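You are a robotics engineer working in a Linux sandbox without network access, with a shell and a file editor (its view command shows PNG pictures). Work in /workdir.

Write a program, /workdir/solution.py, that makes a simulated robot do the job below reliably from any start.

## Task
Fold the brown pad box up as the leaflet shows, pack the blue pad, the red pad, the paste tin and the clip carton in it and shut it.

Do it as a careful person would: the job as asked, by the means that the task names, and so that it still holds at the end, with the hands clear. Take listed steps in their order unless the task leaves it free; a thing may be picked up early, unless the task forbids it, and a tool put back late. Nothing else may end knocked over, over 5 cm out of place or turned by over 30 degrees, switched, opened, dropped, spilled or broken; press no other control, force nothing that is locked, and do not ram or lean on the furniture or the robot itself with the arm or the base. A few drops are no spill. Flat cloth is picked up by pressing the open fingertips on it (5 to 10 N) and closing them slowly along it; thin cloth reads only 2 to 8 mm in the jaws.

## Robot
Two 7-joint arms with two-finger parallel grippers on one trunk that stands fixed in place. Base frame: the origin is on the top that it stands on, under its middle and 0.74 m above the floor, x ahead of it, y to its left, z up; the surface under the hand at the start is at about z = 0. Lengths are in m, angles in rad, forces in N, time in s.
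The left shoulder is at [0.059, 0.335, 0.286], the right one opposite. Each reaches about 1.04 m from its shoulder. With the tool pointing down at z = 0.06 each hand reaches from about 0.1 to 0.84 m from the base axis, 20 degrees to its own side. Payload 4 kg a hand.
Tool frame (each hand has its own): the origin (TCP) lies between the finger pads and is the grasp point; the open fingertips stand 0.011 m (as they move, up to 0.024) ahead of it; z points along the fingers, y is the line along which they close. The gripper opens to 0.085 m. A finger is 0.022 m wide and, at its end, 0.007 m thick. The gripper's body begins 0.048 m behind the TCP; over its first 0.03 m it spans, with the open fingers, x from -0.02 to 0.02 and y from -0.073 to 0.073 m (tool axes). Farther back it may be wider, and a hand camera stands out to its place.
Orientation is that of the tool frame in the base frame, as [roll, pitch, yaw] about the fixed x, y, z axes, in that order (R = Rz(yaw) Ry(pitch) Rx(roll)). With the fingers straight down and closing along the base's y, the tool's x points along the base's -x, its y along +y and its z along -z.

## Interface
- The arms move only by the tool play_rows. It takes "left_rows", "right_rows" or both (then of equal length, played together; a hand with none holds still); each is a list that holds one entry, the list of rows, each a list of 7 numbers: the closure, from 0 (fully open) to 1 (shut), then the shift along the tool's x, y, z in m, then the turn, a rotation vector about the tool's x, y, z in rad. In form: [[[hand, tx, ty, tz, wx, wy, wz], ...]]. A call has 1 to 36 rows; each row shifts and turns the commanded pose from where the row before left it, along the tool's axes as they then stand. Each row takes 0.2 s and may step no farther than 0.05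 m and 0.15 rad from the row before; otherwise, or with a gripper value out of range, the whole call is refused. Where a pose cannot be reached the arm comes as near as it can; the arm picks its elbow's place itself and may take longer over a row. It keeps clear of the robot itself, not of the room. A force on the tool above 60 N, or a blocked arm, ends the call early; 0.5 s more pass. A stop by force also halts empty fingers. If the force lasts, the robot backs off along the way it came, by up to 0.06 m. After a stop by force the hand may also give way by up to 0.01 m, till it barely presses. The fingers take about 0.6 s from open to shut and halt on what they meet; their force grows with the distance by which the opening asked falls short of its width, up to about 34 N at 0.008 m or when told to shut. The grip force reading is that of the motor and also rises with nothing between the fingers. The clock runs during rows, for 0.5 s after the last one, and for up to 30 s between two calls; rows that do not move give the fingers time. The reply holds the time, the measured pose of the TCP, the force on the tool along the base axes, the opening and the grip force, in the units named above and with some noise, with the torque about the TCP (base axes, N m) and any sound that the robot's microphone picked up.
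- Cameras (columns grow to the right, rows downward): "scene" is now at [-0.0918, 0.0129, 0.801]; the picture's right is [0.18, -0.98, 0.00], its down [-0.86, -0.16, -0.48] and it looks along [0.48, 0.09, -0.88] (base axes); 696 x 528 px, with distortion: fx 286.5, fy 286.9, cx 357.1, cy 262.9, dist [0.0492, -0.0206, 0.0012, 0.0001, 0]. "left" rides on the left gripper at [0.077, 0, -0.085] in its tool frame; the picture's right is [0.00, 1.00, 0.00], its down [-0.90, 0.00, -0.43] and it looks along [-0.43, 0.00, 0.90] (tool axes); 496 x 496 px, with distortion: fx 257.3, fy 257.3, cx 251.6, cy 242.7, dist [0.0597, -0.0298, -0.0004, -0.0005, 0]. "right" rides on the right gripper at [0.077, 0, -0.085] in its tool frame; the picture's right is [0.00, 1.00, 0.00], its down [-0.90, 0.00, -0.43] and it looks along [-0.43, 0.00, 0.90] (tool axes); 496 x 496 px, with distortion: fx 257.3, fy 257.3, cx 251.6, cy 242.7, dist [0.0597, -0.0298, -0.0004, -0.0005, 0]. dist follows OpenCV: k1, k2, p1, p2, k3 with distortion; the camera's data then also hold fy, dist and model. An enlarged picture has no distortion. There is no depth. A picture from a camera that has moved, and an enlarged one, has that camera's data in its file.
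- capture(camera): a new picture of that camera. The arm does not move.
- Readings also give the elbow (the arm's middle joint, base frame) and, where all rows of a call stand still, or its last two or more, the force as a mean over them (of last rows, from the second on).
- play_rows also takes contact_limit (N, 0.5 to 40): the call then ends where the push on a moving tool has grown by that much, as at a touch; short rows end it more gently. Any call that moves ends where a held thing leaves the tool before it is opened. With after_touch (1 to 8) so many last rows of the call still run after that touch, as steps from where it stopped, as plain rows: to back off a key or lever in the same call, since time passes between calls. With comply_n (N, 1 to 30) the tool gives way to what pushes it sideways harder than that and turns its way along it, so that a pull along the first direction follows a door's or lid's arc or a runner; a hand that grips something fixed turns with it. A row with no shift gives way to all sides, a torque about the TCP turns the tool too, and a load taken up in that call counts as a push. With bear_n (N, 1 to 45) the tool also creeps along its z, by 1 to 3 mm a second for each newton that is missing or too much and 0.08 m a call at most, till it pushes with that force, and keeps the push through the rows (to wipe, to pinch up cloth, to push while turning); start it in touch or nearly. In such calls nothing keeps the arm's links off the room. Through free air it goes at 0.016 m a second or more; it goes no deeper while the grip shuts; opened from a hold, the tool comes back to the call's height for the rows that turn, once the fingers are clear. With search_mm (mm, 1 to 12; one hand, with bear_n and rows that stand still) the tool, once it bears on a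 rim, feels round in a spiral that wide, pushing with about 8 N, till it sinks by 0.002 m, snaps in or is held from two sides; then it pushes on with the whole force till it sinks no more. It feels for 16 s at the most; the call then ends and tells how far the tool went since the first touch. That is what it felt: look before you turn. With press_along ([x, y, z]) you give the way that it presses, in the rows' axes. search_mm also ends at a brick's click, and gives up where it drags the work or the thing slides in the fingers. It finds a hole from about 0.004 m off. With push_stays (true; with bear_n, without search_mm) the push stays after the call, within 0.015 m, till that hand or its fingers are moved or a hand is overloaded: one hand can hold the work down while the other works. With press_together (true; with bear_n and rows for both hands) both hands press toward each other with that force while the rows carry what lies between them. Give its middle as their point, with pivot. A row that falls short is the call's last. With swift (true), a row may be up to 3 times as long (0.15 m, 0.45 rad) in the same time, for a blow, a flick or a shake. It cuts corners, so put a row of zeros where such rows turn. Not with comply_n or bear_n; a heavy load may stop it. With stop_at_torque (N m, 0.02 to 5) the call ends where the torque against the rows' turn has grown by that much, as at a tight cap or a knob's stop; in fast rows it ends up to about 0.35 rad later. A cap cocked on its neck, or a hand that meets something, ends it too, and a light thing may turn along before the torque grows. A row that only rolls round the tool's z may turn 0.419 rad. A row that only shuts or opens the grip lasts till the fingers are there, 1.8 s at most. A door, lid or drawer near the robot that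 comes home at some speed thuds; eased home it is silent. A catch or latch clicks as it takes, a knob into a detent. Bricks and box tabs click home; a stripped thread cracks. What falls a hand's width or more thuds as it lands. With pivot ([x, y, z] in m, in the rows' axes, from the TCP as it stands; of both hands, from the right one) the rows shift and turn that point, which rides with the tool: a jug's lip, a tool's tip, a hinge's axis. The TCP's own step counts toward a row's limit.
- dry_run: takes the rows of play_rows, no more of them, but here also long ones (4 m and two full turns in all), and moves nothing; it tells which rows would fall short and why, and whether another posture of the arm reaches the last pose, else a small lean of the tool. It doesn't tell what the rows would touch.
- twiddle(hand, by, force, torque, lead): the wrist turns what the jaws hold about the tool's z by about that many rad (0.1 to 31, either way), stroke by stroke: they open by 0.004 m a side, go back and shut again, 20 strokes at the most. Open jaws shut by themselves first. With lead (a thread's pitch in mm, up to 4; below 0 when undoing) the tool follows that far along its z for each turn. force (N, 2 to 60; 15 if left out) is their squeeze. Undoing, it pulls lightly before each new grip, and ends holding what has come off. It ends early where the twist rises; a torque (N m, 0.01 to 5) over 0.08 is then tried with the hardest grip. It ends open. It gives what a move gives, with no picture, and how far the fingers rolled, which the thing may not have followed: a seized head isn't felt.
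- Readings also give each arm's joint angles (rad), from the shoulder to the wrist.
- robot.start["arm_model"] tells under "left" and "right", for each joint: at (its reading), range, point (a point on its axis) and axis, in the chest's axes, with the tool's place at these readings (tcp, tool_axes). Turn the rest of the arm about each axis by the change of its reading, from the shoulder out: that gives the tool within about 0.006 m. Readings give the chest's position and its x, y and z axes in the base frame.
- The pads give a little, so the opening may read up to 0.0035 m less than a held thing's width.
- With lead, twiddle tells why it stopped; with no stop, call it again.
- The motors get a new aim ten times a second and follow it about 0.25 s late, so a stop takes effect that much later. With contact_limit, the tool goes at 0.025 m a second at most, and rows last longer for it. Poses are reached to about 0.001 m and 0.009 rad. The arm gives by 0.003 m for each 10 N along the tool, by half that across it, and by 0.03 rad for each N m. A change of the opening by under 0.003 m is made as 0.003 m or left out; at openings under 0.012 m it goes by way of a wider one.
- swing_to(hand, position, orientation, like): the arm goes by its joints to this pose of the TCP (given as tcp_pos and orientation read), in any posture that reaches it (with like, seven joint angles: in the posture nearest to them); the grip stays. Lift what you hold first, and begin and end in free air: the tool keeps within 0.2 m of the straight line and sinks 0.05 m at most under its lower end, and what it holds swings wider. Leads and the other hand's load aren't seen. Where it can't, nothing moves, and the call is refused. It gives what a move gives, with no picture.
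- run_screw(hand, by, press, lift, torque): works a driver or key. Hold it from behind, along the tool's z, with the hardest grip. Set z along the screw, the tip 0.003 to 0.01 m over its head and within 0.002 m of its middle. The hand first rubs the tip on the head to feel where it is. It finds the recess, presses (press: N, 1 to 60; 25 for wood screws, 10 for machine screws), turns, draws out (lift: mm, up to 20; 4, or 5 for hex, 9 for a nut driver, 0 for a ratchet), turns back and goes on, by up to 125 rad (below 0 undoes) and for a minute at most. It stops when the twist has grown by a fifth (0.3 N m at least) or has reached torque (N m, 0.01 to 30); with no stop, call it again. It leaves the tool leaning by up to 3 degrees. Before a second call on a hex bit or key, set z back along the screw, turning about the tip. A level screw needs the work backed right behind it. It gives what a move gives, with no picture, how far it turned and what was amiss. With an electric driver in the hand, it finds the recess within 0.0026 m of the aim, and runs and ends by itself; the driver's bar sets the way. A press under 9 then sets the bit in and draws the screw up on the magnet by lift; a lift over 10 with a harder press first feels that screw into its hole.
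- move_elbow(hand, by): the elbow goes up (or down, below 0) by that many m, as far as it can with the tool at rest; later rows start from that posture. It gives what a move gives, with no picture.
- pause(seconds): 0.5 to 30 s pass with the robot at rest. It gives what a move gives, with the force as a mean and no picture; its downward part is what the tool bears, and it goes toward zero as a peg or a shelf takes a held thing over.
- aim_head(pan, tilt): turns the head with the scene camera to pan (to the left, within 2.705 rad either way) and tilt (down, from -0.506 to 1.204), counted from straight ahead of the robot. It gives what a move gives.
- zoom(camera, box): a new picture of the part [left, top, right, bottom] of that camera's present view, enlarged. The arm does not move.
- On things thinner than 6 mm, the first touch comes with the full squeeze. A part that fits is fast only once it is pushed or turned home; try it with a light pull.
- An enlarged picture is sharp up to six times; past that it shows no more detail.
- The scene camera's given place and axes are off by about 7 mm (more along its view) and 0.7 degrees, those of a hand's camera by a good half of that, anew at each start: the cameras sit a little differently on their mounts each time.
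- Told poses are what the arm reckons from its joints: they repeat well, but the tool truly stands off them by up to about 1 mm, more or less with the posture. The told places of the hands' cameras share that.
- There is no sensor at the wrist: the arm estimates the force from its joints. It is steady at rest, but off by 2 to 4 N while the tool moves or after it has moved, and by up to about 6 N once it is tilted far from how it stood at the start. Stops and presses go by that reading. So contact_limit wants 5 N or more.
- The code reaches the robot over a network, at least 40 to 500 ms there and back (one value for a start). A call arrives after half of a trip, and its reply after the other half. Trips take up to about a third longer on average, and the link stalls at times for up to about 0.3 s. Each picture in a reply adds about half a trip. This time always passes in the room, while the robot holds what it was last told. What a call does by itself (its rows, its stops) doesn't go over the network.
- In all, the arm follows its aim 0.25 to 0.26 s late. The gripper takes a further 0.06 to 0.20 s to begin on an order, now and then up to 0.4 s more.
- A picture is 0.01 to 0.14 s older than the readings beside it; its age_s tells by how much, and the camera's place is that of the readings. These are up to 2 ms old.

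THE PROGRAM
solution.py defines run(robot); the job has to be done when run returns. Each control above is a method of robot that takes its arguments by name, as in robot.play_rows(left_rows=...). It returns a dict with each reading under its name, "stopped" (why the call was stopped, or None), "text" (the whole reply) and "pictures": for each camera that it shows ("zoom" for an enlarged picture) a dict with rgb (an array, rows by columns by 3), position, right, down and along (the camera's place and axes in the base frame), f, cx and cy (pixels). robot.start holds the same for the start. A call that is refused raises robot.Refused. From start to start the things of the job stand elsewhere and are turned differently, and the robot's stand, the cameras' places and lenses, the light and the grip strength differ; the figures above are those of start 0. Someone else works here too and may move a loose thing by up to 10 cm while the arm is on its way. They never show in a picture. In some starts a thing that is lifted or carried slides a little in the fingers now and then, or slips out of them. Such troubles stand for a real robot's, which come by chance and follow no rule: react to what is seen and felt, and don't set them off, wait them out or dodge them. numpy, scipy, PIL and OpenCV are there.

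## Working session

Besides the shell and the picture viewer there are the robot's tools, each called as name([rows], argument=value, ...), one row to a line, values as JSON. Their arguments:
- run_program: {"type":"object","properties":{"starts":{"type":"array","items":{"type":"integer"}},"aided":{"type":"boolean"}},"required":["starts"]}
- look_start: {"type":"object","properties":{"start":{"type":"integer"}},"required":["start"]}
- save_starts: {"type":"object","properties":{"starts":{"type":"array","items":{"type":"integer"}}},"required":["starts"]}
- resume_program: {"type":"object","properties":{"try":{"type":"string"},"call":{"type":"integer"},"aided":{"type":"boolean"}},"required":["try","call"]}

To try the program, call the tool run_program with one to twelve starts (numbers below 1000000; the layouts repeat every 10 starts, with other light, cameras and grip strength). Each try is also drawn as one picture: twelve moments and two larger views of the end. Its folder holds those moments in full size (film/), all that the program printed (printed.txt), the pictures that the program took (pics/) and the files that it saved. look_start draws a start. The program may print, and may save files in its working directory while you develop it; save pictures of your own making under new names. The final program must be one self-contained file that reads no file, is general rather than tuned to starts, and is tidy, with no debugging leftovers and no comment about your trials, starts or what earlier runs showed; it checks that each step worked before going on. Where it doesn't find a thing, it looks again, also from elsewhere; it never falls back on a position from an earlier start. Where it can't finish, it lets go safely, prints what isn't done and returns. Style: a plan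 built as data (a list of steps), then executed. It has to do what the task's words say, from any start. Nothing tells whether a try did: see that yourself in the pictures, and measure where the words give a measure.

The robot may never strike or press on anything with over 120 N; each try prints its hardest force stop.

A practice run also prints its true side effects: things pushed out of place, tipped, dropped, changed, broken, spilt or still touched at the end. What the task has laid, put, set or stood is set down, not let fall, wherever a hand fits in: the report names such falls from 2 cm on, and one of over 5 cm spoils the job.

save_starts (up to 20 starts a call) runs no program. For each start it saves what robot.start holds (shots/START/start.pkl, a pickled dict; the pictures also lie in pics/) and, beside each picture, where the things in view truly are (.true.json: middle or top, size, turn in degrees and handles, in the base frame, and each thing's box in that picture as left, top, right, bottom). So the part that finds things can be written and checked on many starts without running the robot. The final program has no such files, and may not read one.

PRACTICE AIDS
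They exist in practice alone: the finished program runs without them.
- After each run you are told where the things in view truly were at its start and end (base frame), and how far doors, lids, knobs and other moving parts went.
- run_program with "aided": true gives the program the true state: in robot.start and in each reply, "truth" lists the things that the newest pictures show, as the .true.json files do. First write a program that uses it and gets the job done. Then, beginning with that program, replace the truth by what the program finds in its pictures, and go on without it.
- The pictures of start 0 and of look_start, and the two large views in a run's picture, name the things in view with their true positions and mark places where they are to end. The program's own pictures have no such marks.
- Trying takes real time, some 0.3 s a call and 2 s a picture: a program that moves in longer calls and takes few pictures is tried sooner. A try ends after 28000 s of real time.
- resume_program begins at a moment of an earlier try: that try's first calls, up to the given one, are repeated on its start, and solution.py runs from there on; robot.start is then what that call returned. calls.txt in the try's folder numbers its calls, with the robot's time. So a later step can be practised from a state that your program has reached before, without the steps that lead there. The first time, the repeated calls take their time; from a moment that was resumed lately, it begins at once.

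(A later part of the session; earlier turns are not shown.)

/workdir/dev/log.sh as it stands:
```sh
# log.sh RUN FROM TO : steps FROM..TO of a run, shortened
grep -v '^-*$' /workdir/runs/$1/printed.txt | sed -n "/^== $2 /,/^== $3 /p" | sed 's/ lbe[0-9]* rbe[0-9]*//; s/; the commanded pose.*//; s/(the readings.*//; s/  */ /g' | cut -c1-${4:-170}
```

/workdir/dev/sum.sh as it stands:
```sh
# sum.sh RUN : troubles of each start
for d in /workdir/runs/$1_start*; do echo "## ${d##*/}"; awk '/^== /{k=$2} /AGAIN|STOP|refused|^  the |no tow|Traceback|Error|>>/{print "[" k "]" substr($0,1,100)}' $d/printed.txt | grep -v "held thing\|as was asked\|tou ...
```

run_program(starts=[49,100,116,124,107,115], aided=true)

```text
start 49: the program ran to its end; ended at 929 s after 648 calls; force stops 0; side effects: none; picture: runs/065_start49/film.png
truly, at the start (base frame, m): brown pad box middle [0.305, -0.03, 0.002], turned 75.0 degrees; blue pad middle [0.431, 0.267, 0.021], turned 99.0 degrees; brown pad box inside top [0.304, -0.029, 0.003], turned 75.0 degrees; red pad middle [0.354, 0.258, 0.021], turned 94.0 degrees; paste tin middle [0.275, 0.248, 0.023], turned 105.0 degrees; clip carton middle [0.201, 0.24, 0.023], turned 101.0 degrees; brown pad box right front ear middle [0.426, 0.084, 0.002], turned to -0.0 degrees (shut 90.0, open 0.0); brown pad box front wall middle [0.388, -0.052, 0.002], turned to -0.0 degrees (shut 90.0, open 0.0); brown pad box right side middle [0.341, 0.106, 0.002], turned to 0.0 degrees (shut 90.0, open 0.0); brown pad box wall top middle [0.412, -0.058, 0.002], turned to -0.0 degrees (shut 90.0, open 0.0); brown pad box inner wall middle [0.436, -0.064, 0.002], turned to -0.0 degrees (shut 90.0, open 0.0); pad kit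 board middle [0.315, 0.253, 0.006], turned 97.0 degrees; brown pad box right back ear middle [0.259, 0.128, 0.002], turned to 0.0 degrees (shut 90.0, open 0.0); brown pad box back wall middle [0.222, -0.008, 0.002], turned to -0.0 degrees (shut 90.0, open 0.0); brown pad box left front ear middle [0.355, -0.188, 0.002], turned to -0.0 degrees (shut 90.0, open 0.0); brown pad box left side middle [0.27, -0.166, 0.002], turned to 0.0 degrees (shut 90.0, open 0.0)
truly, at the end (base frame, m): brown pad box middle [0.394, -0.214, 0.002], turned 46.0 degrees; brown pad box inside top [0.392, -0.212, 0.003], turned 46.0 degrees; brown pad box left front ear middle [0.373, -0.322, 0.023], turned to 89.5 degrees (shut 90.0, open 0.0); brown pad box wall top middle [0.437, -0.256, 0.045], turned to 81.5 degrees (shut 90.0, open 0.0); brown pad box left lid wing middle [0.312, -0.292, 0.03], turned to 93.8 degrees (shut 90.0, open 0.0); brown pad box left side middle [0.31, -0.299, 0.023], turned to 89.1 degrees (shut 90.0, open 0.0); pad kit board middle [0.315, 0.253, 0.006], turned 97.0 degrees; brown pad box lid flap middle [0.431, -0.25, 0.03], turned to 87.3 degrees (shut 90.0, open 0.0); brown pad box front wall middle [0.44, -0.258, 0.023], turned to 89.4 degrees (shut 90.0, open 0.0); brown pad box inner wall middle [0.435, -0.253, 0.025], turned to 97.4 degrees (shut 90.0, open 0.0); brown pad box lid middle [0.388, -0.209, 0.046], turned to 91.9 degrees (shut 90.0, open 0.0); brown pad box left back ear middle [0.284, -0.239, 0.023], turned to 89.3 degrees (shut 90.0, open 0.0); beige shorts middle [0.222, -0.629, 0.036], its own corners (two of the hem, then the upper outer ends) [[0.272, -0.641, 0.001], [0.267, -0.524, 0.001], [0.156, -0.511, 0.004], [0.134, -0.66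, 0.002]], the middle of its top edge [0.202, -0.553, 0.001], 17% lying open; brown pad box right lid wing middle [0.47, -0.129, 0.03], turned to 92.4 degrees (shut 90.0, open 0.0); brown pad box back wall middle [0.347, -0.168, 0.023], turned to 86.9 degrees (shut 90.0, open 0.0); brown pad box right side middle [0.477, -0.128, 0.023], turned to 88.9 degrees (shut 90.0, open 0.0)
truly, parts that move: brown pad box right front ear turns from 90 (shut) to 0 (open) degrees: -0 at the start, -69.3 to 155.9 on the way, 89.5 at the end; brown pad box front wall turns from 90 (shut) to 0 (open) degrees: -0 at the start, -0.1 to 92.6 on the way, 89.4 at the end; brown pad box right side turns from 90 (shut) to 0 (open) degrees: 0 at the start, 0 to 158.6 on the way, 88.9 at the end; brown pad box wall top turns from 90 (shut) to 0 (open) degrees: -0 at the start, -0.2 to 126.3 on the way, 81.5 at the end; brown pad box inner wall turns from 90 (shut) to 0 (open) degrees: -0 at the start, -4.9 to 109.1 on the way, 97.4 at the end; brown pad box right back ear turns from 90 (shut) to 0 (open) degrees: 0 at the start, -69.3 to 163.4 on the way, 89.3 at the end; brown pad box back wall turns from 90 (shut) to 0 (open) degrees: -0 at the start, -0.2 to 90.6 on the way, 86.9 at the end; brown pad box left front ear turns from 90 (shut) to 0 (open) degrees: -0 at the start, -59.9 to 144.8 on the way, 89.5 at the end
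L77 T97 | lag [5 0 2] F [ 8 -1  2] w0 | 0.395 -0.216 -44 #632 902s
  work1710 B86 L80 T97 | lag [4 0 3] F [ 8 -1  6] w0 | 0.395 -0.216 -44 #633 903s
  work1712 B86 L82 T92 | lag [1 0 1] F [3 1 4] w0 | 0.394 -0.214 -44 #635 905s
  work1715 B87 L92 T87 | lag [2 0 3] F [4 0 6] w0 | 0.394 -0.214 -44 #637 908s
  work1716 B87 L92 T87 | lag [0 0 0] F [2 0 0] w0 | 0.394 -0.214 -44 #638 910s
   SEE 0.75 err [0.9 1.6 0.2] moved 0.002 | [87, 94, 87, 96, 96] 330 | [87, 94, 51, 60, 96] 359 #643
  REST    B87 L92 T87 | lag [0 0 0] F [1 0 0] w0 | 0.394 -0.214 -44 #643 912s
  END     F89 R82 I97 B87 L92 T87 lS89 rS89 lfe90 rfe90 lbe89 rbe89 lW92 rW94 | lag [0 0 0] F [2 0 0] w0 | 0.394 -0.214 -44 #648 928s
---------------------------------------------------------------------------------------------------------------------------------------------------------------------------------------------------------------------------------------------------------------------------------------------------------------------------------------------------------------------------------------------------------------------------------------------------------------------------------------------------------------------------------------------------------------------------------------------------------------------------------------------------------------------------------------------------------------------------------------------------------------------------------------------------------------------------------------------------------------------------------------------------------------------------------------------------------------------------------------------------------------------------------------------------------------------------------------------------------------------------------------------------------------------------------------------------------------------------------------------------------------------------------------------------------------------------------------------------------------------------------------------------------------------------------------------------------------------------------------------------------------------------------------------------------------------------------------------------------------------------------------------------------------------------------------------------------------------------------------------------------------------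---------------------------------------------------------------------------------------------------

start 100: the program ran to its end; ended at 567 s after 382 calls; force stops 0; side effects: none; picture: runs/065_start100/film.png
truly, at the start (base frame, m): brown pad box middle [0.308, -0.007, 0.002], turned 77.0 degrees; blue pad middle [0.428, 0.268, 0.021], turned 95.0 degrees; brown pad box inside top [0.307, -0.006, 0.003], turned 77.0 degrees; red pad middle [0.351, 0.264, 0.021], turned 90.0 degrees; paste tin middle [0.272, 0.261, 0.023], turned 101.0 degrees; clip carton middle [0.197, 0.257, 0.023], turned 97.0 degrees; brown pad box front wall middle [0.392, -0.026, 0.002], turned to -0.0 degrees (shut 90.0, open 0.0); brown pad box wall top middle [0.416, -0.032, 0.002], turned to -0.0 degrees (shut 90.0, open 0.0); brown pad box right front ear middle [0.426, 0.11, 0.002], turned to -0.0 degrees (shut 90.0, open 0.0); brown pad box right side middle [0.341, 0.13, 0.002], turned to 0.0 degrees (shut 90.0, open 0.0); brown pad box inner wall middle [0.44, -0.038, 0.002], turned to -0.0 degrees (shut 90.0, open 0.0); brown pad box back wall middle [0.225, 0.013, 0.002], turned to -0.0 degrees (shut 90.0, open 0.0); brown pad box right back ear middle [0.258, 0.15, 0.002], turned to 0.0 degrees (shut 90.0, open 0.0); brown pad box left front ear middle [0.362, -0.164, 0.002], turned to -0.0 degrees (shut 90.0, open 0.0); brown pad box left side middle [0.276, -0.143, 0.002], turned to 0.0 degrees (shut 90.0, open 0.0); pad kit board middle [0.312, 0.262, 0.006], turned 93.0 degrees
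truly, at the end (base frame, m): brown pad box middle [0.393, -0.21, 0.002], turned 46.0 degrees; blue pad middle [0.428, 0.268, 0.021], turned 95.0 degrees; brown pad box inside top [0.392, -0.208, 0.003], turned 46.0 degrees; red pad middle [0.351, 0.264, 0.021], turned 90.0 degrees; paste tin middle [0.272, 0.261, 0.023], turned 101.0 degrees; clip carton middle [0.197, 0.257, 0.023], turned 97.0 degrees; brown pad box inner wall middle [0.482, -0.296, 0.021], turned to 55.0 degrees (shut 90.0, open 0.0); brown pad box back wall middle [0.331, -0.15, 0.002], turned to 0.0 degrees (shut 90.0, open 0.0); brown pad box wall top middle [0.473, -0.286, 0.002], turned to 5.9 degrees (shut 90.0, open 0.0); brown pad box left front ear middle [0.374, -0.327, 0.028], turned to 74.2 degrees (shut 90.0, open 0.0); brown pad box front wall middle [0.455, -0.269, 0.002], turned to -0.0 degrees (shut 90.0, open 0.0); brown pad box right back ear middle [0.415, -0.094, 0.027], turned to 82.5 degrees (shut 90.0, open 0.0); brown pad box left back ear middle [0.278, -0.236, 0.027], turned to 81.3 degrees (shut 90.0, open 0.0); brown pad box right side middle [0.478, -0.121, 0.023], turned to 80.7 degrees (shut 90.0, open 0.0); brown pad box left side middle [0.307, -0.298, 0.023], turned to 79.0 degrees (shut 90.0, open 0.0); brown pad box lid middle [0.273, -0.094, 0.002], turned to -0.0 degrees (shut 90.0, open 0.0)
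truly, parts that move: brown pad box front wall turns from 90 (shut) to 0 (open) degrees: -0 at the start, -0.1 to 2.4 on the way, -0 at the end; brown pad box wall top turns from 90 (shut) to 0 (open) degrees: -0 at the start, -0.1 to 23.2 on the way, 5.9 at the end; brown pad box right front ear turns from 90 (shut) to 0 (open) degrees: -0 at the start, -66.5 to 157.4 on the way, 79.7 at the end; brown pad box right side turns from 90 (shut) to 0 (open) degrees: 0 at the start, 0 to 158.1 on the way, 80.7 at the end; brown pad box inner wall turns from 90 (shut) to 0 (open) degrees: -0 at the start, -0 to 124.5 on the way, 55 at the end; brown pad box back wall turns from 90 (shut) to 0 (open) degrees: -0 at the start, -0 to 0.3 on the way, 0 at the end; brown pad box right back ear turns from 90 (shut) to 0 (open) degrees: 0 at the start, -66.5 to 161 on the way, 82.5 at the end; brown pad box left front ear turns from 90 (shut) to 0 (open) degrees: -0 at the start, -60.8 to 147 on the way, 74.2 at the end
2s
  foll1439 R3 I46 lS81 rS79 lfe80 rfe74 lbe82 rbe81 | lag [0 0 1] F [-2 -1  0] w0 | 0.394 -0.211 -44 #377 564s
   SEE 0.76 err [-0.9  0.9  0.2] moved 0.001 | [24, 36, -4] 367 | [24, 36, -4] 371 | [27, 33, -4] 364 #382
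  REST    R6 I55 lS81 rS79 lfe80 rfe74 lbe82 rbe81 | lag [-1  0  0] F [-1 -1 -3] w0 | 0.393 -0.210 -44 #382 567s
   AGAIN
Traceback (most recent call last):
  File "solution.py", line 2583, in do
    (self.fold if isinstance(step, Stroke) else self.pack)(step)
    ~~~~~~~~~~~~~~~~~~~~~~~~~~~~~~~~~~~~~~~~~~~~~~~~~~~~~~^^^^^^
  File "solution.py", line 2525, in fold
    raise Failed("the card does not stay as it should")
<run_path>.Failed: the card does not stay as it should
------------------------------------------------------------------------------------------------------------------------------------------------------------------------------------------------------------------------------------------------------------------------------------------------------------------------------------------------------------------------------------------------------------------------------------------------------------------------------------------------------------------------------------------------------------------------------------------------------------------------------------------------------------------------------------------------------------------------------------------------------------------------------------------------------------------------------------------------------------------------------------------------------------------------------------------------------------------------------------------------------------------------------------------------------------------------------------------------------------------------------------------------------------------------------------------------------------------------------------------------------------------------------------------------------------------------------------------------------------------------------------------------------------------------------------------------------------------------------------------------------------------------------------------------------------------------------------------------------------------------------------------------------------------------------------------------------------------------------------------------------------------------------------------------------------------------------------------------------------------------

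start 116: the program ran to its end; ended at 1006 s after 684 calls; force stops 0; side effects: none; picture: runs/065_start116/film.png
truly, at the start (base frame, m): brown pad box middle [0.272, -0.043, 0.002], turned 106.0 degrees; blue pad middle [0.43, 0.229, 0.021], turned 88.0 degrees; brown pad box inside top [0.271, -0.043, 0.003], turned 106.0 degrees; red pad middle [0.353, 0.234, 0.021], turned 83.0 degrees; paste tin middle [0.274, 0.239, 0.023], turned 94.0 degrees; clip carton middle [0.199, 0.243, 0.023], turned 90.0 degrees; brown pad box wall top middle [0.379, -0.012, 0.002], turned to -0.0 degrees (shut 90.0, open 0.0); brown pad box inner wall middle [0.402, -0.005, 0.002], turned to -0.0 degrees (shut 90.0, open 0.0); brown pad box front wall middle [0.355, -0.019, 0.002], turned to -0.0 degrees (shut 90.0, open 0.0); brown pad box right front ear middle [0.317, 0.117, 0.002], turned to -0.0 degrees (shut 90.0, open 0.0); brown pad box left front ear middle [0.396, -0.153, 0.002], turned to -0.0 degrees (shut 90.0, open 0.0); brown pad box right side middle [0.233, 0.092, 0.002], turned to 0.0 degrees (shut 90.0, open 0.0); brown pad box left side middle [0.311, -0.178, 0.002], turned to 0.0 degrees (shut 90.0, open 0.0); brown pad box back wall middle [0.19, -0.067, 0.002], turned to -0.0 degrees (shut 90.0, open 0.0); pad kit board middle [0.314, 0.236, 0.006], turned 86.0 degrees; brown pad box right back ear middle [0.151, 0.068, 0.002], turned to 0.0 degrees (shut 90.0, open 0.0)
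truly, at the end (base frame, m): brown pad box middle [0.375, -0.201, 0.002], turned 46.0 degrees; brown pad box wall top middle [0.419, -0.244, 0.045], turned to 81.2 degrees (shut 90.0, open 0.0); brown pad box lid flap middle [0.413, -0.238, 0.033], turned to 88.4 degrees (shut 90.0, open 0.0); brown pad box left front ear middle [0.354, -0.309, 0.024], turned to 89.5 degrees (shut 90.0, open 0.0); brown pad box front wall middle [0.421, -0.246, 0.023], turned to 89.4 degrees (shut 90.0, open 0.0); brown pad box inner wall middle [0.416, -0.241, 0.025], turned to 97.7 degrees (shut 90.0, open 0.0); brown pad box lid middle [0.37, -0.196, 0.047], turned to 90.5 degrees (shut 90.0, open 0.0); brown pad box left lid wing middle [0.293, -0.279, 0.032], turned to 93.9 degrees (shut 90.0, open 0.0); brown pad box left side middle [0.292, -0.286, 0.023], turned to 88.9 degrees (shut 90.0, open 0.0); brown pad box left back ear middle [0.265, -0.226, 0.023], turned to 89.3 degrees (shut 90.0, open 0.0); brown pad box right lid wing middle [0.451, -0.117, 0.032], turned to 95.2 degrees (shut 90.0, open 0.0); brown pad box back wall middle [0.328, -0.155, 0.023], turned to 86.8 degrees (shut 90.0, open 0.0); brown pad box right side middle [0.459, -0.115, 0.023], turned to 88.9 degrees (shut 90.0, open 0.0); pad kit board middle [0.314, 0.236, 0.006], turned 86.0 degrees
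truly, parts that move: brown pad box wall top turns from 90 (shut) to 0 (open) degrees: -0 at the start, -0.2 to 123.6 on the way, 81.2 at the end; brown pad box inner wall turns from 90 (shut) to 0 (open) degrees: -0 at the start, -7.2 to 109.3 on the way, 97.7 at the end; brown pad box front wall turns from 90 (shut) to 0 (open) degrees: -0 at the start, -0.1 to 93.4 on the way, 89.4 at the end; brown pad box right front ear turns from 90 (shut) to 0 (open) degrees: -0 at the start, -69.4 to 155.4 on the way, 89.5 at the end; brown pad box left front ear turns from 90 (shut) to 0 (open) degrees: -0 at the start, -59.9 to 147.8 on the way, 89.5 at the end; brown pad box right side turns from 90 (shut) to 0 (open) degrees: 0 at the start, 0 to 158.8 on the way, 88.9 at the end; brown pad box left side turns from 90 (shut) to 0 (open) degrees: 0 at the start, 0 to 157 on the way, 88.9 at the end; brown pad box back wall turns from 90 (shut) to 0 (open) degrees: -0 at the start, -0.2 to 90.6 on the way, 86.8 at the end
 B88 L76 T105 | lag [4 0 1] F [7 0 6] w0 | 0.377 -0.203 -44 #669 981s
  work1712 B86 L80 T95 | lag [0 0 2] F [-2  0  7] w0 | 0.375 -0.201 -44 #671 984s
  work1715 B87 L90 T88 | lag [2 0 3] F [ 3 -1  5] w0 | 0.375 -0.201 -44 #673 986s
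  work1716 B87 L90 T88 | lag [ 0  0 -1] F [ 0  0 -1] w0 | 0.375 -0.201 -44 #674 988s
   SEE 0.71 err [-0.1  0.4 -0.4] moved 0.005 | [88, 92, 87, 99, 95] 282 | [86, 93, 113, 67, 96] 294 #679
  REST    B87 L90 T88 | lag [ 0  0 -1] F [ 0  0 -1] w0 | 0.375 -0.201 -44 #679 990s
   SEE 0.75 err [-3.   0.6 -0.2] moved 0.003 #684
  END     F89 R81 I98 B87 L90 T88 lS89 rS89 lfe90 rfe90 lbe89 rbe89 lW95 rW94 | lag [ 0  0 -1] F [ 0 -1  2] w0 | 0.375 -0.201 -44 #684 1005s
------------------------------------------------------------------------------------------------------------------------------------------------------------------------------------------------------------------------------------------------------------------------------------------------------------------------------------------------------------------------------------------------------------------------------------------------------------------------------------------------------------------------------------------------------------------------------------------------------------------------------------------------------------------------------------------------------------------------------------------------------------------------------------------------------------------------------------------------------------------------------------------------------------------------------------------------------------------------------------------------------------------------------------------------------------------------------------------------------------------------------------------------------------------------------------------------------------------------------------------------------------------------------------------------------------------------------------------------------------------------------------------------------------------------------------------------------------------------------------------------------------------------------------------------------------------------------------------------------------------------------------------------------------------------------------------------------------------------------------------------------------------------------------------------------------------------------------------------------------------------

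start 124: the program ran to its end; ended at 1086 s after 659 calls; force stops 0; side effects: none; picture: runs/065_start124/film.png
truly, at the start (base frame, m): brown pad box middle [0.264, -0.018, 0.002], turned 92.0 degrees; blue pad middle [0.43, 0.238, 0.021], turned 89.0 degrees; brown pad box inside top [0.262, -0.018, 0.003], turned 92.0 degrees; red pad middle [0.353, 0.242, 0.021], turned 84.0 degrees; paste tin middle [0.274, 0.246, 0.023], turned 95.0 degrees; clip carton middle [0.199, 0.249, 0.023], turned 91.0 degrees; brown pad box wall top middle [0.374, -0.015, 0.002], turned to -0.0 degrees (shut 90.0, open 0.0); brown pad box inner wall middle [0.399, -0.014, 0.002], turned to -0.0 degrees (shut 90.0, open 0.0); brown pad box front wall middle [0.35, -0.015, 0.002], turned to -0.0 degrees (shut 90.0, open 0.0); brown pad box right front ear middle [0.347, 0.125, 0.002], turned to -0.0 degrees (shut 90.0, open 0.0); brown pad box right side middle [0.259, 0.122, 0.002], turned to 0.0 degrees (shut 90.0, open 0.0); brown pad box left front ear middle [0.356, -0.156, 0.002], turned to -0.0 degrees (shut 90.0, open 0.0); brown pad box back wall middle [0.178, -0.021, 0.002], turned to -0.0 degrees (shut 90.0, open 0.0); pad kit board middle [0.314, 0.244, 0.006], turned 87.0 degrees; brown pad box right back ear middle [0.174, 0.119, 0.002], turned to 0.0 degrees (shut 90.0, open 0.0); brown pad box left side middle [0.268, -0.159, 0.002], turned to 0.0 degrees (shut 90.0, open 0.0)
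truly, at the end (base frame, m): brown pad box middle [0.396, -0.212, 0.002], turned 46.0 degrees; brown pad box left front ear middle [0.375, -0.321, 0.023], turned to 89.5 degrees (shut 90.0, open 0.0); brown pad box wall top middle [0.44, -0.255, 0.045], turned to 80.9 degrees (shut 90.0, open 0.0); brown pad box left lid wing middle [0.314, -0.29, 0.029], turned to 95.8 degrees (shut 90.0, open 0.0); brown pad box left side middle [0.313, -0.298, 0.023], turned to 89.4 degrees (shut 90.0, open 0.0); brown pad box lid flap middle [0.434, -0.249, 0.029], turned to 87.0 degrees (shut 90.0, open 0.0); brown pad box front wall middle [0.442, -0.257, 0.023], turned to 89.4 degrees (shut 90.0, open 0.0); brown pad box inner wall middle [0.437, -0.252, 0.025], turned to 98.0 degrees (shut 90.0, open 0.0); brown pad box lid middle [0.391, -0.207, 0.045], turned to 92.3 degrees (shut 90.0, open 0.0); brown pad box back wall middle [0.349, -0.167, 0.023], turned to 87.0 degrees (shut 90.0, open 0.0); pad kit board middle [0.314, 0.244, 0.006], turned 87.0 degrees; brown pad box left back ear middle [0.286, -0.238, 0.023], turned to 89.3 degrees (shut 90.0, open 0.0); brown pad box right lid wing middle [0.472, -0.129, 0.029], turned to 96.3 degrees (shut 90.0, open 0.0); brown pad box right side middle [0.479, -0.127, 0.023], turned to 89.0 degrees (shut 90.0, open 0.0); beige shorts middle [0.222, -0.629, 0.036], its own corners (two of the hem, then the upper outer ends) [[0.272, -0.641, 0.001], [0.266, -0.524, 0.001], [0.156, -0.511, 0.004], [0.134, -0.66, 0.002]], the middle of its top edge [0.202, -0.553, 0.001], 17% lying open
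truly, parts that move: brown pad box wall top turns from 90 (shut) to 0 (open) degrees: -0 at the start, -0.1 to 119.9 on the way, 80.9 at the end; brown pad box inner wall turns from 90 (shut) to 0 (open) degrees: -0 at the start, -2.1 to 108.8 on the way, 98 at the end; brown pad box front wall turns from 90 (shut) to 0 (open) degrees: -0 at the start, -0.1 to 93.4 on the way, 89.4 at the end; brown pad box right front ear turns from 90 (shut) to 0 (open) degrees: -0 at the start, -69.5 to 154.7 on the way, 89.5 at the end; brown pad box right side turns from 90 (shut) to 0 (open) degrees: 0 at the start, 0 to 158.6 on the way, 89 at the end; brown pad box left front ear turns from 90 (shut) to 0 (open) degrees: -0 at the start, -60.4 to 147.5 on the way, 89.5 at the end; brown pad box back wall turns from 90 (shut) to 0 (open) degrees: -0 at the start, -0.2 to 90.6 on the way, 87 at the end; brown pad box right back ear turns from 90 (shut) to 0 (open) degrees: 0 at the start, -69.5 to 161.4 on the way, 89.3 at the end
] w0 | 0.396 -0.212 -44 #643 1056s
  work1710 B89 L74 T107 | lag [4 0 3] F [ 4 -2  9] w0 | 0.396 -0.212 -44 #644 1057s
  work1712 B86 L80 T98 | lag [1 0 6] F [-3  3 10] w0 | 0.396 -0.212 -44 #646 1060s
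  work1715 B87 L92 T87 | lag [2 0 3] F [ 3 -1  5] w0 | 0.396 -0.212 -44 #648 1064s
  work1716 B87 L92 T87 | lag [1 0 0] F [ 1  0 -1] w0 | 0.396 -0.212 -44 #649 1065s
   SEE 0.74 err [ 0.1  0.2 -0.1] moved 0.002 | [88, 93, 87, 103, 96] 341 | [89, 92, 66, 59, 97] 323 #654
  REST    B87 L92 T87 | lag [ 0  0 -1] F [ 0  0 -1] w0 | 0.396 -0.212 -44 #654 1068s
  END     F89 R81 I98 B87 L92 T87 lS89 rS89 lfe90 rfe90 lbe89 rbe89 lW96 rW96 | lag [-1  0  0] F [ 3 -1  0] w0 | 0.396 -0.212 -44 #659 1085s
------------------------------------------------------------------------------------------------------------------------------------------------------------------------------------------------------------------------------------------------------------------------------------------------------------------------------------------------------------------------------------------------------------------------------------------------------------------------------------------------------------------------------------------------------------------------------------------------------------------------------------------------------------------------------------------------------------------------------------------------------------------------------------------------------------------------------------------------------------------------------------------------------------------------------------------------------------------------------------------------------------------------------------------------------------------------------------------------------------------------------------------------------------------------------------------------------------------------------------------------------------------------------------------------------------------------------------------------------------------------------------------------------------------------------------------------------------------------------------------------------------------------------------------------------------------------------------------------------------------------------------------------------------------------------------------------------------------------------------------------------------------------------------------------------------------------------------------------------------------------

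start 107: the program ran to its end; ended at 1547 s after 991 calls; force stops 0; side effects: none; picture: runs/065_start107/film.png
truly, at the start (base frame, m): brown pad box middle [0.021, -0.182, 0.002], turned 43.0 degrees; blue pad middle [0.354, -0.043, 0.021], turned 50.0 degrees; brown pad box inside top [0.02, -0.181, 0.003], turned 43.0 degrees; red pad middle [0.297, 0.009, 0.021], turned 45.0 degrees; paste tin middle [0.238, 0.062, 0.023], turned 56.0 degrees; clip carton middle [0.183, 0.113, 0.023], turned 52.0 degrees; pad kit board middle [0.268, 0.035, 0.006], turned 48.0 degrees
truly, at the end (base frame, m): brown pad box middle [-0.175, -0.226, 0.002], turned 90.0 degrees; brown pad box inside top [-0.177, -0.226, 0.003], turned 90.0 degrees; brown pad box lid middle [-0.183, -0.226, 0.045], turned to 92.9 degrees (shut 90.0, open 0.0); brown pad box back wall middle [-0.241, -0.226, 0.023], turned to 87.0 degrees (shut 90.0, open 0.0); brown pad box right back ear middle [-0.236, -0.131, 0.023], turned to 89.4 degrees (shut 90.0, open 0.0); brown pad box left lid wing middle [-0.18, -0.339, 0.029], turned to 94.4 degrees (shut 90.0, open 0.0); brown pad box wall top middle [-0.114, -0.226, 0.045], turned to 81.1 degrees (shut 90.0, open 0.0); brown pad box left side middle [-0.176, -0.345, 0.023], turned to 89.4 degrees (shut 90.0, open 0.0); brown pad box right lid wing middle [-0.179, -0.113, 0.029], turned to 94.4 degrees (shut 90.0, open 0.0); brown pad box lid flap middle [-0.123, -0.226, 0.027], turned to 86.5 degrees (shut 90.0, open 0.0); brown pad box inner wall middle [-0.118, -0.226, 0.025], turned to 97.8 degrees (shut 90.0, open 0.0); brown pad box right side middle [-0.175, -0.107, 0.023], turned to 89.1 degrees (shut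 90.0, open 0.0); brown pad box front wall middle [-0.111, -0.226, 0.023], turned to 89.4 degrees (shut 90.0, open 0.0); pad kit board middle [0.268, 0.035, 0.006], turned 48.0 degrees; brown pad box right front ear middle [-0.114, -0.134, 0.023], turned to 89.5 degrees (shut 90.0, open 0.0); beige shorts middle [-0.429, -0.531, 0.036], its own corners (two of the hem, then the upper outer ends) [[-0.403, -0.575, 0.001], [-0.323, -0.488, 0.001], [-0.392, -0.401, 0.004], [-0.513, -0.491, 0.002]], the middle of its top edge [-0.39, -0.464, 0.001], 17% lying open
truly, parts that move: brown pad box right front ear turns from 90 (shut) to 0 (open) degrees: -0 at the start, -43.3 to 146.7 on the way, 89.5 at the end; brown pad box right side turns from 90 (shut) to 0 (open) degrees: 0 at the start, 0 to 151.9 on the way, 89.1 at the end; brown pad box right back ear turns from 90 (shut) to 0 (open) degrees: 0 at the start, -48.8 to 162.8 on the way, 89.4 at the end; brown pad box front wall turns from 90 (shut) to 0 (open) degrees: -0 at the start, -0.1 to 92.6 on the way, 89.4 at the end; brown pad box wall top turns from 90 (shut) to 0 (open) degrees: -0 at the start, -0 to 126.4 on the way, 81.1 at the end; brown pad box inner wall turns from 90 (shut) to 0 (open) degrees: -0 at the start, -5.8 to 109 on the way, 97.8 at the end; brown pad box back wall turns from 90 (shut) to 0 (open) degrees: -0 at the start, -0.2 to 90.6 on the way, 87 at the end; brown pad box right lid wing turns from 90 (shut) to 0 (open) degrees: 0 at the start, 0 to 172 on the way, 94.4 at the end
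0 B87 L74 T103 | lag [4 0 1] F [7 4 2] w0 | -0.176 -0.226 -0 #975 1521s
  work1710 B87 L77 T104 | lag [3 0 3] F [7 5 5] w0 | -0.176 -0.226 -0 #976 1522s
  work1712 B85 L80 T99 | lag [0 1 3] F [-1  0  9] w0 | -0.176 -0.226 -0 #978 1524s
  work1715 B87 L93 T87 | lag [2 1 2] F [2 0 6] w0 | -0.175 -0.226 -1 #980 1527s
  work1716 B87 L93 T86 | lag [0 1 0] F [-1  0 -1] w0 | -0.175 -0.226 -1 #981 1529s
   SEE 0.77 err [-0.7 -0.5  0.9] moved 0.001 | [91, 90, 67, 91, 41] 366 #986
  REST    B87 L93 T86 | lag [ 0  1 -1] F [-2  0  0] w0 | -0.175 -0.226 -1 #986 1531s
  END     F89 R81 I98 B87 L93 T86 lS89 rS89 lfe90 rfe90 lbe89 rbe89 lW94 rW94 | lag [0 0 0] F [ 1 -2 -1] w0 | -0.175 -0.226 -0 #991 1546s
---------------------------------------------------------------------------------------------------------------------------------------------------------------------------------------------------------------------------------------------------------------------------------------------------------------------------------------------------------------------------------------------------------------------------------------------------------------------------------------------------------------------------------------------------------------------------------------------------------------------------------------------------------------------------------------------------------------------------------------------------------------------------------------------------------------------------------------------------------------------------------------------------------------------------------------------------------------------------------------------------------------------------------------------------------------------------------------------------------------------------------------------------------------------------------------------------------------------------------------------------------------------------------------------------------------------------------------------------------------------------------------------------------------------------------------------------------------------------------------------------------------------------------------------------------------------------------------------------------------------------------------------------------------------------------------------------------------------------------------------------------------------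---------------------------------------------------------------------------------------------------

start 115: the program ran to its end; ended at 1254 s after 769 calls; force stops 0; side effects: none; picture: runs/065_start115/film.png
truly, at the start (base frame, m): brown pad box middle [0.047, -0.164, 0.002], turned 45.0 degrees; blue pad middle [0.316, -0.062, 0.021], turned 41.0 degrees; brown pad box inside top [0.046, -0.163, 0.003], turned 45.0 degrees; red pad middle [0.268, -0.002, 0.021], turned 36.0 degrees; paste tin middle [0.218, 0.059, 0.023], turned 47.0 degrees; clip carton middle [0.171, 0.118, 0.023], turned 43.0 degrees; pad kit board middle [0.243, 0.028, 0.006], turned 39.0 degrees
truly, at the end (base frame, m): brown pad box middle [-0.176, -0.224, 0.002], turned 89.0 degrees; brown pad box inside top [-0.177, -0.224, 0.003], turned 89.0 degrees; beige shorts middle [-0.429, -0.531, 0.036], its own corners (two of the hem, then the upper outer ends) [[-0.403, -0.575, 0.001], [-0.323, -0.488, 0.001], [-0.392, -0.401, 0.004], [-0.513, -0.491, 0.002]], the middle of its top edge [-0.39, -0.464, 0.001], 17% lying open; pad kit board middle [0.243, 0.028, 0.006], turned 39.0 degrees; brown pad box left lid wing middle [-0.182, -0.339, 0.026], turned to 91.2 degrees (shut 90.0, open 0.0); brown pad box left side middle [-0.177, -0.344, 0.023], turned to 89.6 degrees (shut 90.0, open 0.0); brown pad box right front ear middle [-0.113, -0.133, 0.023], turned to 89.5 degrees (shut 90.0, open 0.0); brown pad box wall top middle [-0.114, -0.225, 0.045], turned to 81.2 degrees (shut 90.0, open 0.0); brown pad box lid middle [-0.183, -0.224, 0.042], turned to 95.0 degrees (shut 90.0, open 0.0); brown pad box front wall middle [-0.111, -0.225, 0.023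], turned to 89.4 degrees (shut 90.0, open 0.0); brown pad box right side middle [-0.174, -0.105, 0.023], turned to 89.5 degrees (shut 90.0, open 0.0); brown pad box right lid wing middle [-0.179, -0.111, 0.026], turned to 95.3 degrees (shut 90.0, open 0.0); brown pad box inner wall middle [-0.118, -0.225, 0.025], turned to 97.7 degrees (shut 90.0, open 0.0); brown pad box lid flap middle [-0.123, -0.225, 0.023], turned to 84.5 degrees (shut 90.0, open 0.0); brown pad box back wall middle [-0.241, -0.224, 0.023], turned to 87.2 degrees (shut 90.0, open 0.0)
truly, parts that move: brown pad box right front ear turns from 90 (shut) to 0 (open) degrees: -0 at the start, -76.4 to 143.9 on the way, 89.5 at the end; brown pad box inner wall turns from 90 (shut) to 0 (open) degrees: -0 at the start, -2.6 to 109 on the way, 97.7 at the end; brown pad box wall top turns from 90 (shut) to 0 (open) degrees: -0 at the start, -0 to 111.7 on the way, 81.2 at the end; brown pad box front wall turns from 90 (shut) to 0 (open) degrees: -0 at the start, -0 to 91.4 on the way, 89.4 at the end; brown pad box right side turns from 90 (shut) to 0 (open) degrees: 0 at the start, -0.1 to 160.6 on the way, 89.5 at the end; brown pad box right back ear turns from 90 (shut) to 0 (open) degrees: 0 at the start, -77.5 to 163.7 on the way, 89.4 at the end; brown pad box right lid wing turns from 90 (shut) to 0 (open) degrees: 0 at the start, -0.1 to 172 on the way, 95.3 at the end; brown pad box back wall turns from 90 (shut) to 0 (open) degrees: -0 at the start, -0.2 to 90.6 on the way, 87.2 at the end
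3 -0.224 0 #750 1217s
  work1710 B88 L78 T100 | lag [ 6 -1  3] F [9 3 6] w0 | -0.173 -0.224 0 #751 1218s
  work1712 B86 L84 T91 | lag [-1  0  2] F [-2 -1  7] w0 | -0.176 -0.224 0 #753 1221s
  work1715 B87 L95 T85 | lag [1 0 1] F [ 1 -1  6] w0 | -0.176 -0.224 0 #755 1224s
  work1716 B87 L95 T84 | lag [0 0 0] F [ 0 -1  0] w0 | -0.176 -0.224 0 #756 1225s
   SEE 0.80 err [ 0.3 -1.8 -0.3] moved 0.004 | [89, 92, 87, 102, 97] 389 | [90, 90, 68, 82, 84] 403 | [89, 91, 67, 94, 48] 417 #761
  REST    B87 L95 T84 | lag [0 0 0] F [1 0 0] w0 | -0.176 -0.224 0 #761 1228s
  END     F89 R81 I98 B87 L95 T84 lS90 rS90 lfe90 rfe90 lbe89 rbe89 lW95 rW91 | lag [0 0 0] F [0 1 0] w0 | -0.176 -0.224 -1 #769 1253s
---------------------------------------------------------------------------------------------------------------------------------------------------------------------------------------------------------------------------------------------------------------------------------------------------------------------------------------------------------------------------------------------------------------------------------------------------------------------------------------------------------------------------------------------------------------------------------------------------------------------------------------------------------------------------------------------------------------------------------------------------------------------------------------------------------------------------------------------------------------------------------------------------------------------------------------------------------------------------------------------------------------------------------------------------------------------------------------------------------------------------------------------------------------------------------------------------------------------------------------------------------------------------------------------------------------------------------------------------------------------------------------------------------------------------------------------------------------------------------------------------------------------------------------------------------------------------------------------------------------------------------------------------------------------------------------------------------------------------------------------------------------------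---------------------------------------------------------------------------------------------------
```

```bash
cd /workdir; sh dev/sum.sh 065; sh dev/log.sh 065_start100 6 7 150 | sed 's/lS.* |  *lag/lag/' | head -120
```

```text
## 065_start100
6 [1] refused swing_to 
5 [6] AGAIN
1 [6]Traceback (most recent call last):
## 065_start107
12 [] >> left hand out of reach, approached as far as the arm can: row (row: the arm would meet th
31 [12] refused swing_to 
1 [15] the paste tin slipped out of the fingers
## 065_start115
1 [] no tow 10 [-0.15 -0.225 -0.785] [ 0.3 0. -0.785]
1 [] no tow 10 [-0.225 -0.275 -0.785] [ 0.3 0. -0.785]
1 [] no tow 9 [-0.15 -0.225 -0.262] [ 0.3 0. -0.785]
1 [] no tow 7 [-0.2 -0.275 -1.571] [ 0.3 0. -0.785]
1 [] no tow 10 [-0.25 -0.225 -2.356] [ 0.3 0. -0.785]
1 [] no tow 10 [-0.25 -0.25 -1.047] [ 0.3 0. -0.785]
1 [] no tow 10 [-0.175 -0.225 0. ] [ 0.3 0. -0.785]
6 [11] refused swing_to 
## 065_start116
6 [1] refused swing_to 
## 065_start124
6 [1] refused swing_to 
## 065_start49
6 [1] refused swing_to 
== 6 crease the top of the front wall #263
 costs ['1.4', '1.5', '1.7']
 right z[ 0. 0.26 -0.97] x[1. 0. 0.] -0.03 c1.3 left z[ 0. 0. -1.] x[0. 1. 0.] (-0.04, -0.035) c0.1
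 sett1333 lag [0 0 0] F [0 1 0] w0 | 0.389 -0.201 -44 #271 411s
 foll1439 lag [15 0 3] F [15 -1 -1] w0 | 0.390 -0.203 -44 #278 418s
 foll1439 F2 R2 I2 lag [13 0 3] F [14 -1 -2] w0 | 0.390 -0.203 -44 #279 419s
 foll1439 F2 R3 I3 lag [16 0 4] F [16 -1 -2] w0 | 0.390 -0.203 -44 #280 420s
 foll1439 F2 R10 I9 lag [17 0 5] F [18 -3 1] w0 | 0.390 -0.203 -44 #281 421s
 foll1439 R23 I22 lag [15 0 7] F [16 -3 8] w0 | 0.390 -0.203 -44 #282 422s
 foll1439 R23 I52 lag [7 0 4] F [ 5 -2 6] w0 | 0.390 -0.203 -44 #283 424s
 beyond 0.0006440823999367407
 foll1439 R8 I23 lag [1 0 0] F [-2 -1 -1] w0 | 0.390 -0.203 -44 #284 425s
 foll1439 R18 I118 lag [2 0 2] F [ 0 -1 2] w0 | 0.390 -0.203 -44 #285 428s
 foll1439 R4 I46 lag [ 0 -1 1] F [-2 -2 -2] w0 | 0.390 -0.203 -43 #286 430s
 SEE 0.82 err [-0.4 0.6 -0.4] moved 0.001 | [26, 30, -4] 451 | [25, 30, -4] 447 #291
 REST R6 I46 lag [ 0 -1 0] F [-2 -1 -2] w0 | 0.390 -0.203 -44 #291 432s
 AGAIN
 costs ['2.0', '2.0', '2.1']
 right z[ 0. 0.26 -0.97] x[-0. -1. -0.3] -0.03 c1.6 left z[ 0.18 -0.18 -0.97] x[-0.7 0.7 -0.3] (-0.04, -0.035) c0.5
 sett1333 R6 I46 lag [ 0 0 -1] F [-2 2 1] w0 | 0.390 -0.203 -44 #299 448s
 beyond 0.0
 foll1439 R6 I46 lag [-1 0 0] F [-1 -1 0] w0 | 0.391 -0.205 -44 #306 454s
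 foll1439 R17 I120 lag [0 0 2] F [ 1 -1 1] w0 | 0.391 -0.205 -44 #307 457s
 foll1439 R4 I45 lag [1 0 0] F [-4 -2 0] w0 | 0.392 -0.206 -44 #308 460s
 SEE 0.81 err [ 0. 1.2 -0.1] moved 0.001 | [25, 29, -4] 411 | [25, 30, -4] 421 | [22, 34, -4] 433 #313
 REST R6 I50 lag [ 0 0 -1] F [-1 -2 -1] w0 | 0.391 -0.205 -44 #313 463s
 AGAIN
 costs ['2.2', '2.3', '2.3']
 right z[ 0. 0.26 -0.97] x[-0. -1. -0.3] -0.03 c1.6 left z[ 0.26 -0. -0.97] x[-1. 0. -0.3] (-0.04, -0.035) c0.6
 sett1333 R6 I50 lag [ 0 0 -1] F [-1 1 1] w0 | 0.391 -0.205 -44 #323 484s
 beyond 0.0
 foll1439 R6 I50 lag [ 0 0 -1] F [-2 -2 0] w0 | 0.392 -0.206 -44 #330 489s
 foll1439 R17 I123 lag [1 1 1] F [ 1 -2 1] w0 | 0.392 -0.207 -44 #331 493s
 foll1439 R2 I44 lag [ 0 0 -1] F [-3 -1 0] w0 | 0.392 -0.207 -44 #332 495s
 SEE 0.81 err [ 0.3 1.2 -0.2] moved 0.000 | [22, 37, -4] 451 | [22, 37, -4] 459 | [27, 32, -4] 443 #337
 REST R6 I52 lag [0 0 0] F [-2 -1 -2] w0 | 0.391 -0.206 -44 #337 497s
 AGAIN
 costs ['2.2', '2.3', '2.3']
 right z[ 0. 0.26 -0.97] x[0. 1. 0.3] -0.03 c1.7 left z[ 0.18 0.18 -0.97] x[-0.7 -0.7 -0.3] (-0.04, -0.035) c0.4
 sett1333 R6 I52 lag [ 0 -1 -1] F [0 1 0] w0 | 0.391 -0.206 -44 #346 521s
 beyond 0.0
 foll1439 R6 I52 lag [ 1 0 -1] F [-2 -1 0] w0 | 0.392 -0.208 -43 #353 527s
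 foll1439 F1 R17 I124 lag [0 0 1] F [ 1 -1 1] w0 | 0.393 -0.209 -43 #354 530s
 foll1439 R4 I46 lag [1 1 1] F [-3 -3 0] w0 | 0.393 -0.209 -43 #355 533s
 SEE 0.80 err [ 0.2 0.6 -0.8] moved 0.001 | [21, 38, -4] 395 | [24, 37, -4] 409 | [26, 35, -4] 410 #360
 REST R6 I54 lag [ 0 0 -1] F [-1 -1 0] w0 | 0.392 -0.208 -43 #360 535s
 AGAIN
 costs ['2.3', '2.3', '2.4']
 right z[ 0. 0.26 -0.97] x[0. 1. 0.3] -0.03 c1.6 left z[ 0.26 -0. -0.97] x[-0. -1. -0.] (-0.04, 0) c0.4
 sett1333 R6 I54 lag [ 0 0 -1] F [-1 1 1] w0 | 0.392 -0.208 -44 #368 553s
 beyond 0.0
 foll1439 R6 I54 lag [0 0 0] F [-3 -2 -1] w0 | 0.393 -0.210 -44 #375 559s
 foll1439 R16 I123 lag [0 0 2] F [0 0 2] w0 | 0.394 -0.211 -44 #376 562s
 foll1439 R3 I46 lag [0 0 1] F [-2 -1 0] w0 | 0.394 -0.211 -44 #377 564s
 SEE 0.76 err [-0.9 0.9 0.2] moved 0.001 | [24, 36, -4] 367 | [24, 36, -4] 371 | [27, 33, -4] 364 #382
 REST R6 I55 lag [-1 0 0] F [-1 -1 -3] w0 | 0.393 -0.210 -44 #382 567s
 AGAIN
Traceback (most recent call last):
 File "solution.py", line 2583, in do
 (self.fold if isinstance(step, Stroke) else self.pack)(step)
 ~~~~~~~~~~~~~~~~~~~~~~~~~~~~~~~~~~~~~~~~~~~~~~~~~~~~~~^^^^^^
 File "solution.py", line 2525, in fold
 raise Failed("the card does not stay as it should")
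<run_path>.Failed: the card does not stay as it should
```

```bash
cd /workdir; sh dev/log.sh 065_start49 6 9 150 | sed 's/lS.* |  *lag/lag/' | head -70; for d in runs/05[68]_* runs/06[025]_*; do echo -n "${d##*/} "; sh dev/log.sh ${d##*/} 6 7 150 | grep -E "foll|REST" | sed -n '6,12p' | sed 's/ foll[0-9]*//; s/ lS.*//' | tr '\n' '|'; echo; done
```

```text
== 6 crease the top of the front wall #265
 costs ['1.0', '1.1', '1.3']
 right z[ 0. 0. -1.] x[1. 0. 0.] -0.03 c0.9 left z[ 0. 0. -1.] x[0. 1. 0.] (-0.04, -0.035) c0.1
 sett1333 lag [ 0 -1 0] F [ 1 -1 2] w0 | 0.386 -0.201 -45 #273 415s
 foll1439 lag [13 0 3] F [18 -2 1] w0 | 0.387 -0.202 -44 #280 422s
 foll1439 F2 R1 lag [13 0 3] F [17 -1 -1] w0 | 0.387 -0.202 -44 #281 423s
 foll1439 F2 R2 I2 lag [15 0 3] F [18 0 0] w0 | 0.387 -0.202 -44 #282 424s
 foll1439 F3 R9 I8 lag [15 0 4] F [21 0 1] w0 | 0.387 -0.202 -44 #283 425s
 foll1439 R26 I15 lag [13 0 6] F [18 -3 6] w0 | 0.387 -0.202 -44 #284 426s
 foll1439 R52 I15 lag [6 1 3] F [7 0 4] w0 | 0.387 -0.202 -44 #285 427s
 beyond 0.0002986212237845662
 foll1439 R22 I2 lag [1 0 1] F [ 1 2 -1] w0 | 0.387 -0.203 -45 #286 428s
 foll1439 F8 R126 I10 lag [2 0 1] F [ 6 -1 1] w0 | 0.387 -0.203 -45 #287 432s
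 foll1439 R64 I3 lag [ 0 -1 0] F [ 0 1 -2] w0 | 0.387 -0.203 -45 #288 434s
 SEE 0.83 err [-0.6 0.9 0.3] moved 0.001 | [65, 0, 0] 433 | [62, 4, 0] 456 | [65, 0, 0] 434 #293
 REST R64 I3 lag [0 0 0] F [-1 1 -1] w0 | 0.387 -0.203 -45 #293 436s
== 7 raise the front wall #293
 costs ['1.6', '1.6', '1.7']
 right z[ 0. 0. -1.] x[-0. -1. 0.] 0 c0.3 left z[ 0.33 -0.33 -0.88] x[-0.6 0.6 -0.5] (0.005, 0.055) c0.7
 sett1333 R64 I3 lag [0 0 0] F [1 0 1] w0 | 0.387 -0.203 -45 #301 452s
 work1539 R64 I3 lag [0 0 0] F [1 0 2] w56 | 0.387 -0.203 -45 #308 458s
 work1540 R83 I6 lag [1 0 1] F [ 5 -1 0] w3 | 0.388 -0.204 -45 #309 460s
 work1541 F93 R20 I-5 lag [4 0 0] F [9 0 0] w3 | 0.388 -0.204 -45 #310 463s
 work1542 F60 R40 lag [0 0 0] F [0 2 0] w3 | 0.388 -0.204 -45 #311 465s
 SEE 0.73 err [0.1 1.4 0.3] moved 0.001 | [40, 46, 4] 405 | [40, 45, 4] 404 #317
 REST F44 R45 lag [0 0 0] F [ 1 1 -1] w41 | 0.387 -0.204 -45 #317 468s
== 8 roll it over the ears till its tabs sit in the slots #317
 costs ['0.5', '0.5', '0.6']
 right z[ 0. 0. -1.] x[-0. -1. 0.] 0 c0.1 left z[ 0.18 -0.18 -0.97] x[-0.7 0.7 -0.3] (-0.045, 0.03) c0.2
 sett1333 F44 R45 lag [ 0 0 -1] F [0 0 1] w0 | 0.387 -0.204 -45 #326 485s
 work1620 F44 R45 lag [0 0 0] F [ 0 -1 1] w85 | 0.388 -0.205 -45 #333 491s
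 work1622 F56 R45 lag [1 0 0] F [4 0 1] w85 | 0.388 -0.205 -45 #334 493s
 work1622 F88 R45 lag [ 2 0 -1] F [ 5 -1 -1] w85 | 0.388 -0.206 -46 #335 495s
 work1622 F82 R55 I3 lag [3 0 2] F [7 2 4] w51 | 0.389 -0.206 -46 #336 496s
 work1622 F79 R70 I8 lag [3 0 3] F [7 1 6] w50 | 0.389 -0.206 -46 #337 498s
 work1622 F77 R86 I8 lag [4 0 7] F [ 7 -5 18] w49 | 0.389 -0.206 -46 #338 501s
 work1622 F74 R93 I15 lag [ 5 0 13] F [ 7 -6 30] w49 | 0.389 -0.206 -46 #339 502s
 work1622 F86 R74 I69 lag [2 0 1] F [6 0 3] w36 | 0.389 -0.206 -46 #340 504s
 work1623 F88 R91 I69 lag [ 1 0 -1] F [ 2 1 -2] w24 | 0.389 -0.206 -46 #341 506s
 work1628 F88 R79 I88 lag [-1 0 0] F [-5 -1 0] w18 | 0.389 -0.206 -46 #342 507s
 work1628 F90 R71 I109 lag [-1 1 0] F [-2 2 2] w9 | 0.391 -0.210 -45 #343 509s
 work1631 F90 R72 I108 lag [ 7 -1 0] F [10 -4 0] w9 | 0.391 -0.210 -45 #344 510s
 >> heard: click, click
 SEE 0.75 err [0.2 0.9 0.2] moved 0.005 | [91, 79, 94] 338 | [91, 79, 93] 338 #350
 REST F89 R81 I98 lag [ 0 0 -1] F [ 1 1 -2] w35 | 0.390 -0.208 -45 #350 514s
== 9 fold the left wing of the lid up #350
056_start20  R50 I18| R21 I4| F8 R122 I13| R62 I5| REST R61 I5|
056_start21  R52 I15| R23| F9 R123 I9| R62 I1| REST R61 I1|
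056_start22  F6 R48 I13| R21| F8 R127 I9| R65 I1| REST R64 I1|
056_start25  R41 I21| R16 I6| F8 R121 I15| R61 I7| REST R61 I7|
056_start27  F1 R41 I16| R16 I2| F8 R124 I11| R63 I4| REST R63 I4|
056_start29  F3 R51 I15| R22 I2| F8 R126 I10| R63 I3| REST R63 I3|
058_start33  F2 R42 I15| R16| F8 R126 I9| R64 I1| REST R63 I1|
058_start34  R46 I22| R10 I4| F7 R117 I22| R59 I11| REST R59 I11|
058_start35  R43 I16| R17 I2| F8 R124 I11| R63 I4| REST R63 I4|
058_start36  R53 I15| R16 I-1| F8 R126 I9| F1 R64 I1| REST R64 I1|
058_start38  F6 R46 I14| R20 I2| F7 R127 I10| R65 I3| REST R65 I3|
058_start47  R44 I16| R18 I3| F8 R125 I11| R63 I4| REST R63 I4|
060_start33  F3 R37 I15| R14| F12 R113 I12| R56 I4| REST R56 I4|
060_start34  R50 I20| R21 I6| F8 R123 I14| R62 I6| REST R62 I6|
060_start43  F2 R41 I15| R16 I2| F8 R124 I10| R64 I3| REST R64 I3|
060_start45  R47 I16| R20 I3| F8 R125 I11| R64 I4| REST R63 I4|
060_start52  R49 I15| R20 I2| F9 R120 I10| R60 I2| REST R60 I2|
060_start57  R47 I16| R19 I3| F8 R125 I11| R63 I4| REST R63 I4|
062_start34  R50 I21| R21 I6| F8 R120 I15| R60 I7| REST R60 I7|
062_start44  R51 I15| R12 I-3| F5 R128 I10| F1 R66 I1| REST F1 R66 I1|
062_start46  R49 I16| R21 I2| F9 R120 I11| R62 I3| REST R61 I3|
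062_start48  R44 I15| R17 I1| F8 R124 I10| R63 I3| REST R63 I3|
062_start49 
062_start52  R47 I15| R18| F9 R121 I10| R61 I2| REST R61 I2|
065_start100  R23 I52| R8 I23| R18 I118| R4 I46| REST R6 I46| R6 I46| R17 I120|
065_start107  R46 I16| R19 I3| F8 R126 I10| R64 I4| REST R64 I4|
065_start115  F2 R41 I15| R16 I1| F12 R112 I14| F1 R56 I6| REST R56 I6|
065_start116  R51 I15| R22| F8 R124 I9| R62 I1| REST R62 I1|
065_start124  R48 I21| R20 I6| F8 R120 I15| R61 I7| REST R61 I7|
065_start49  R52 I15| R22 I2| F8 R126 I10| R64 I3| REST R64 I3|
```

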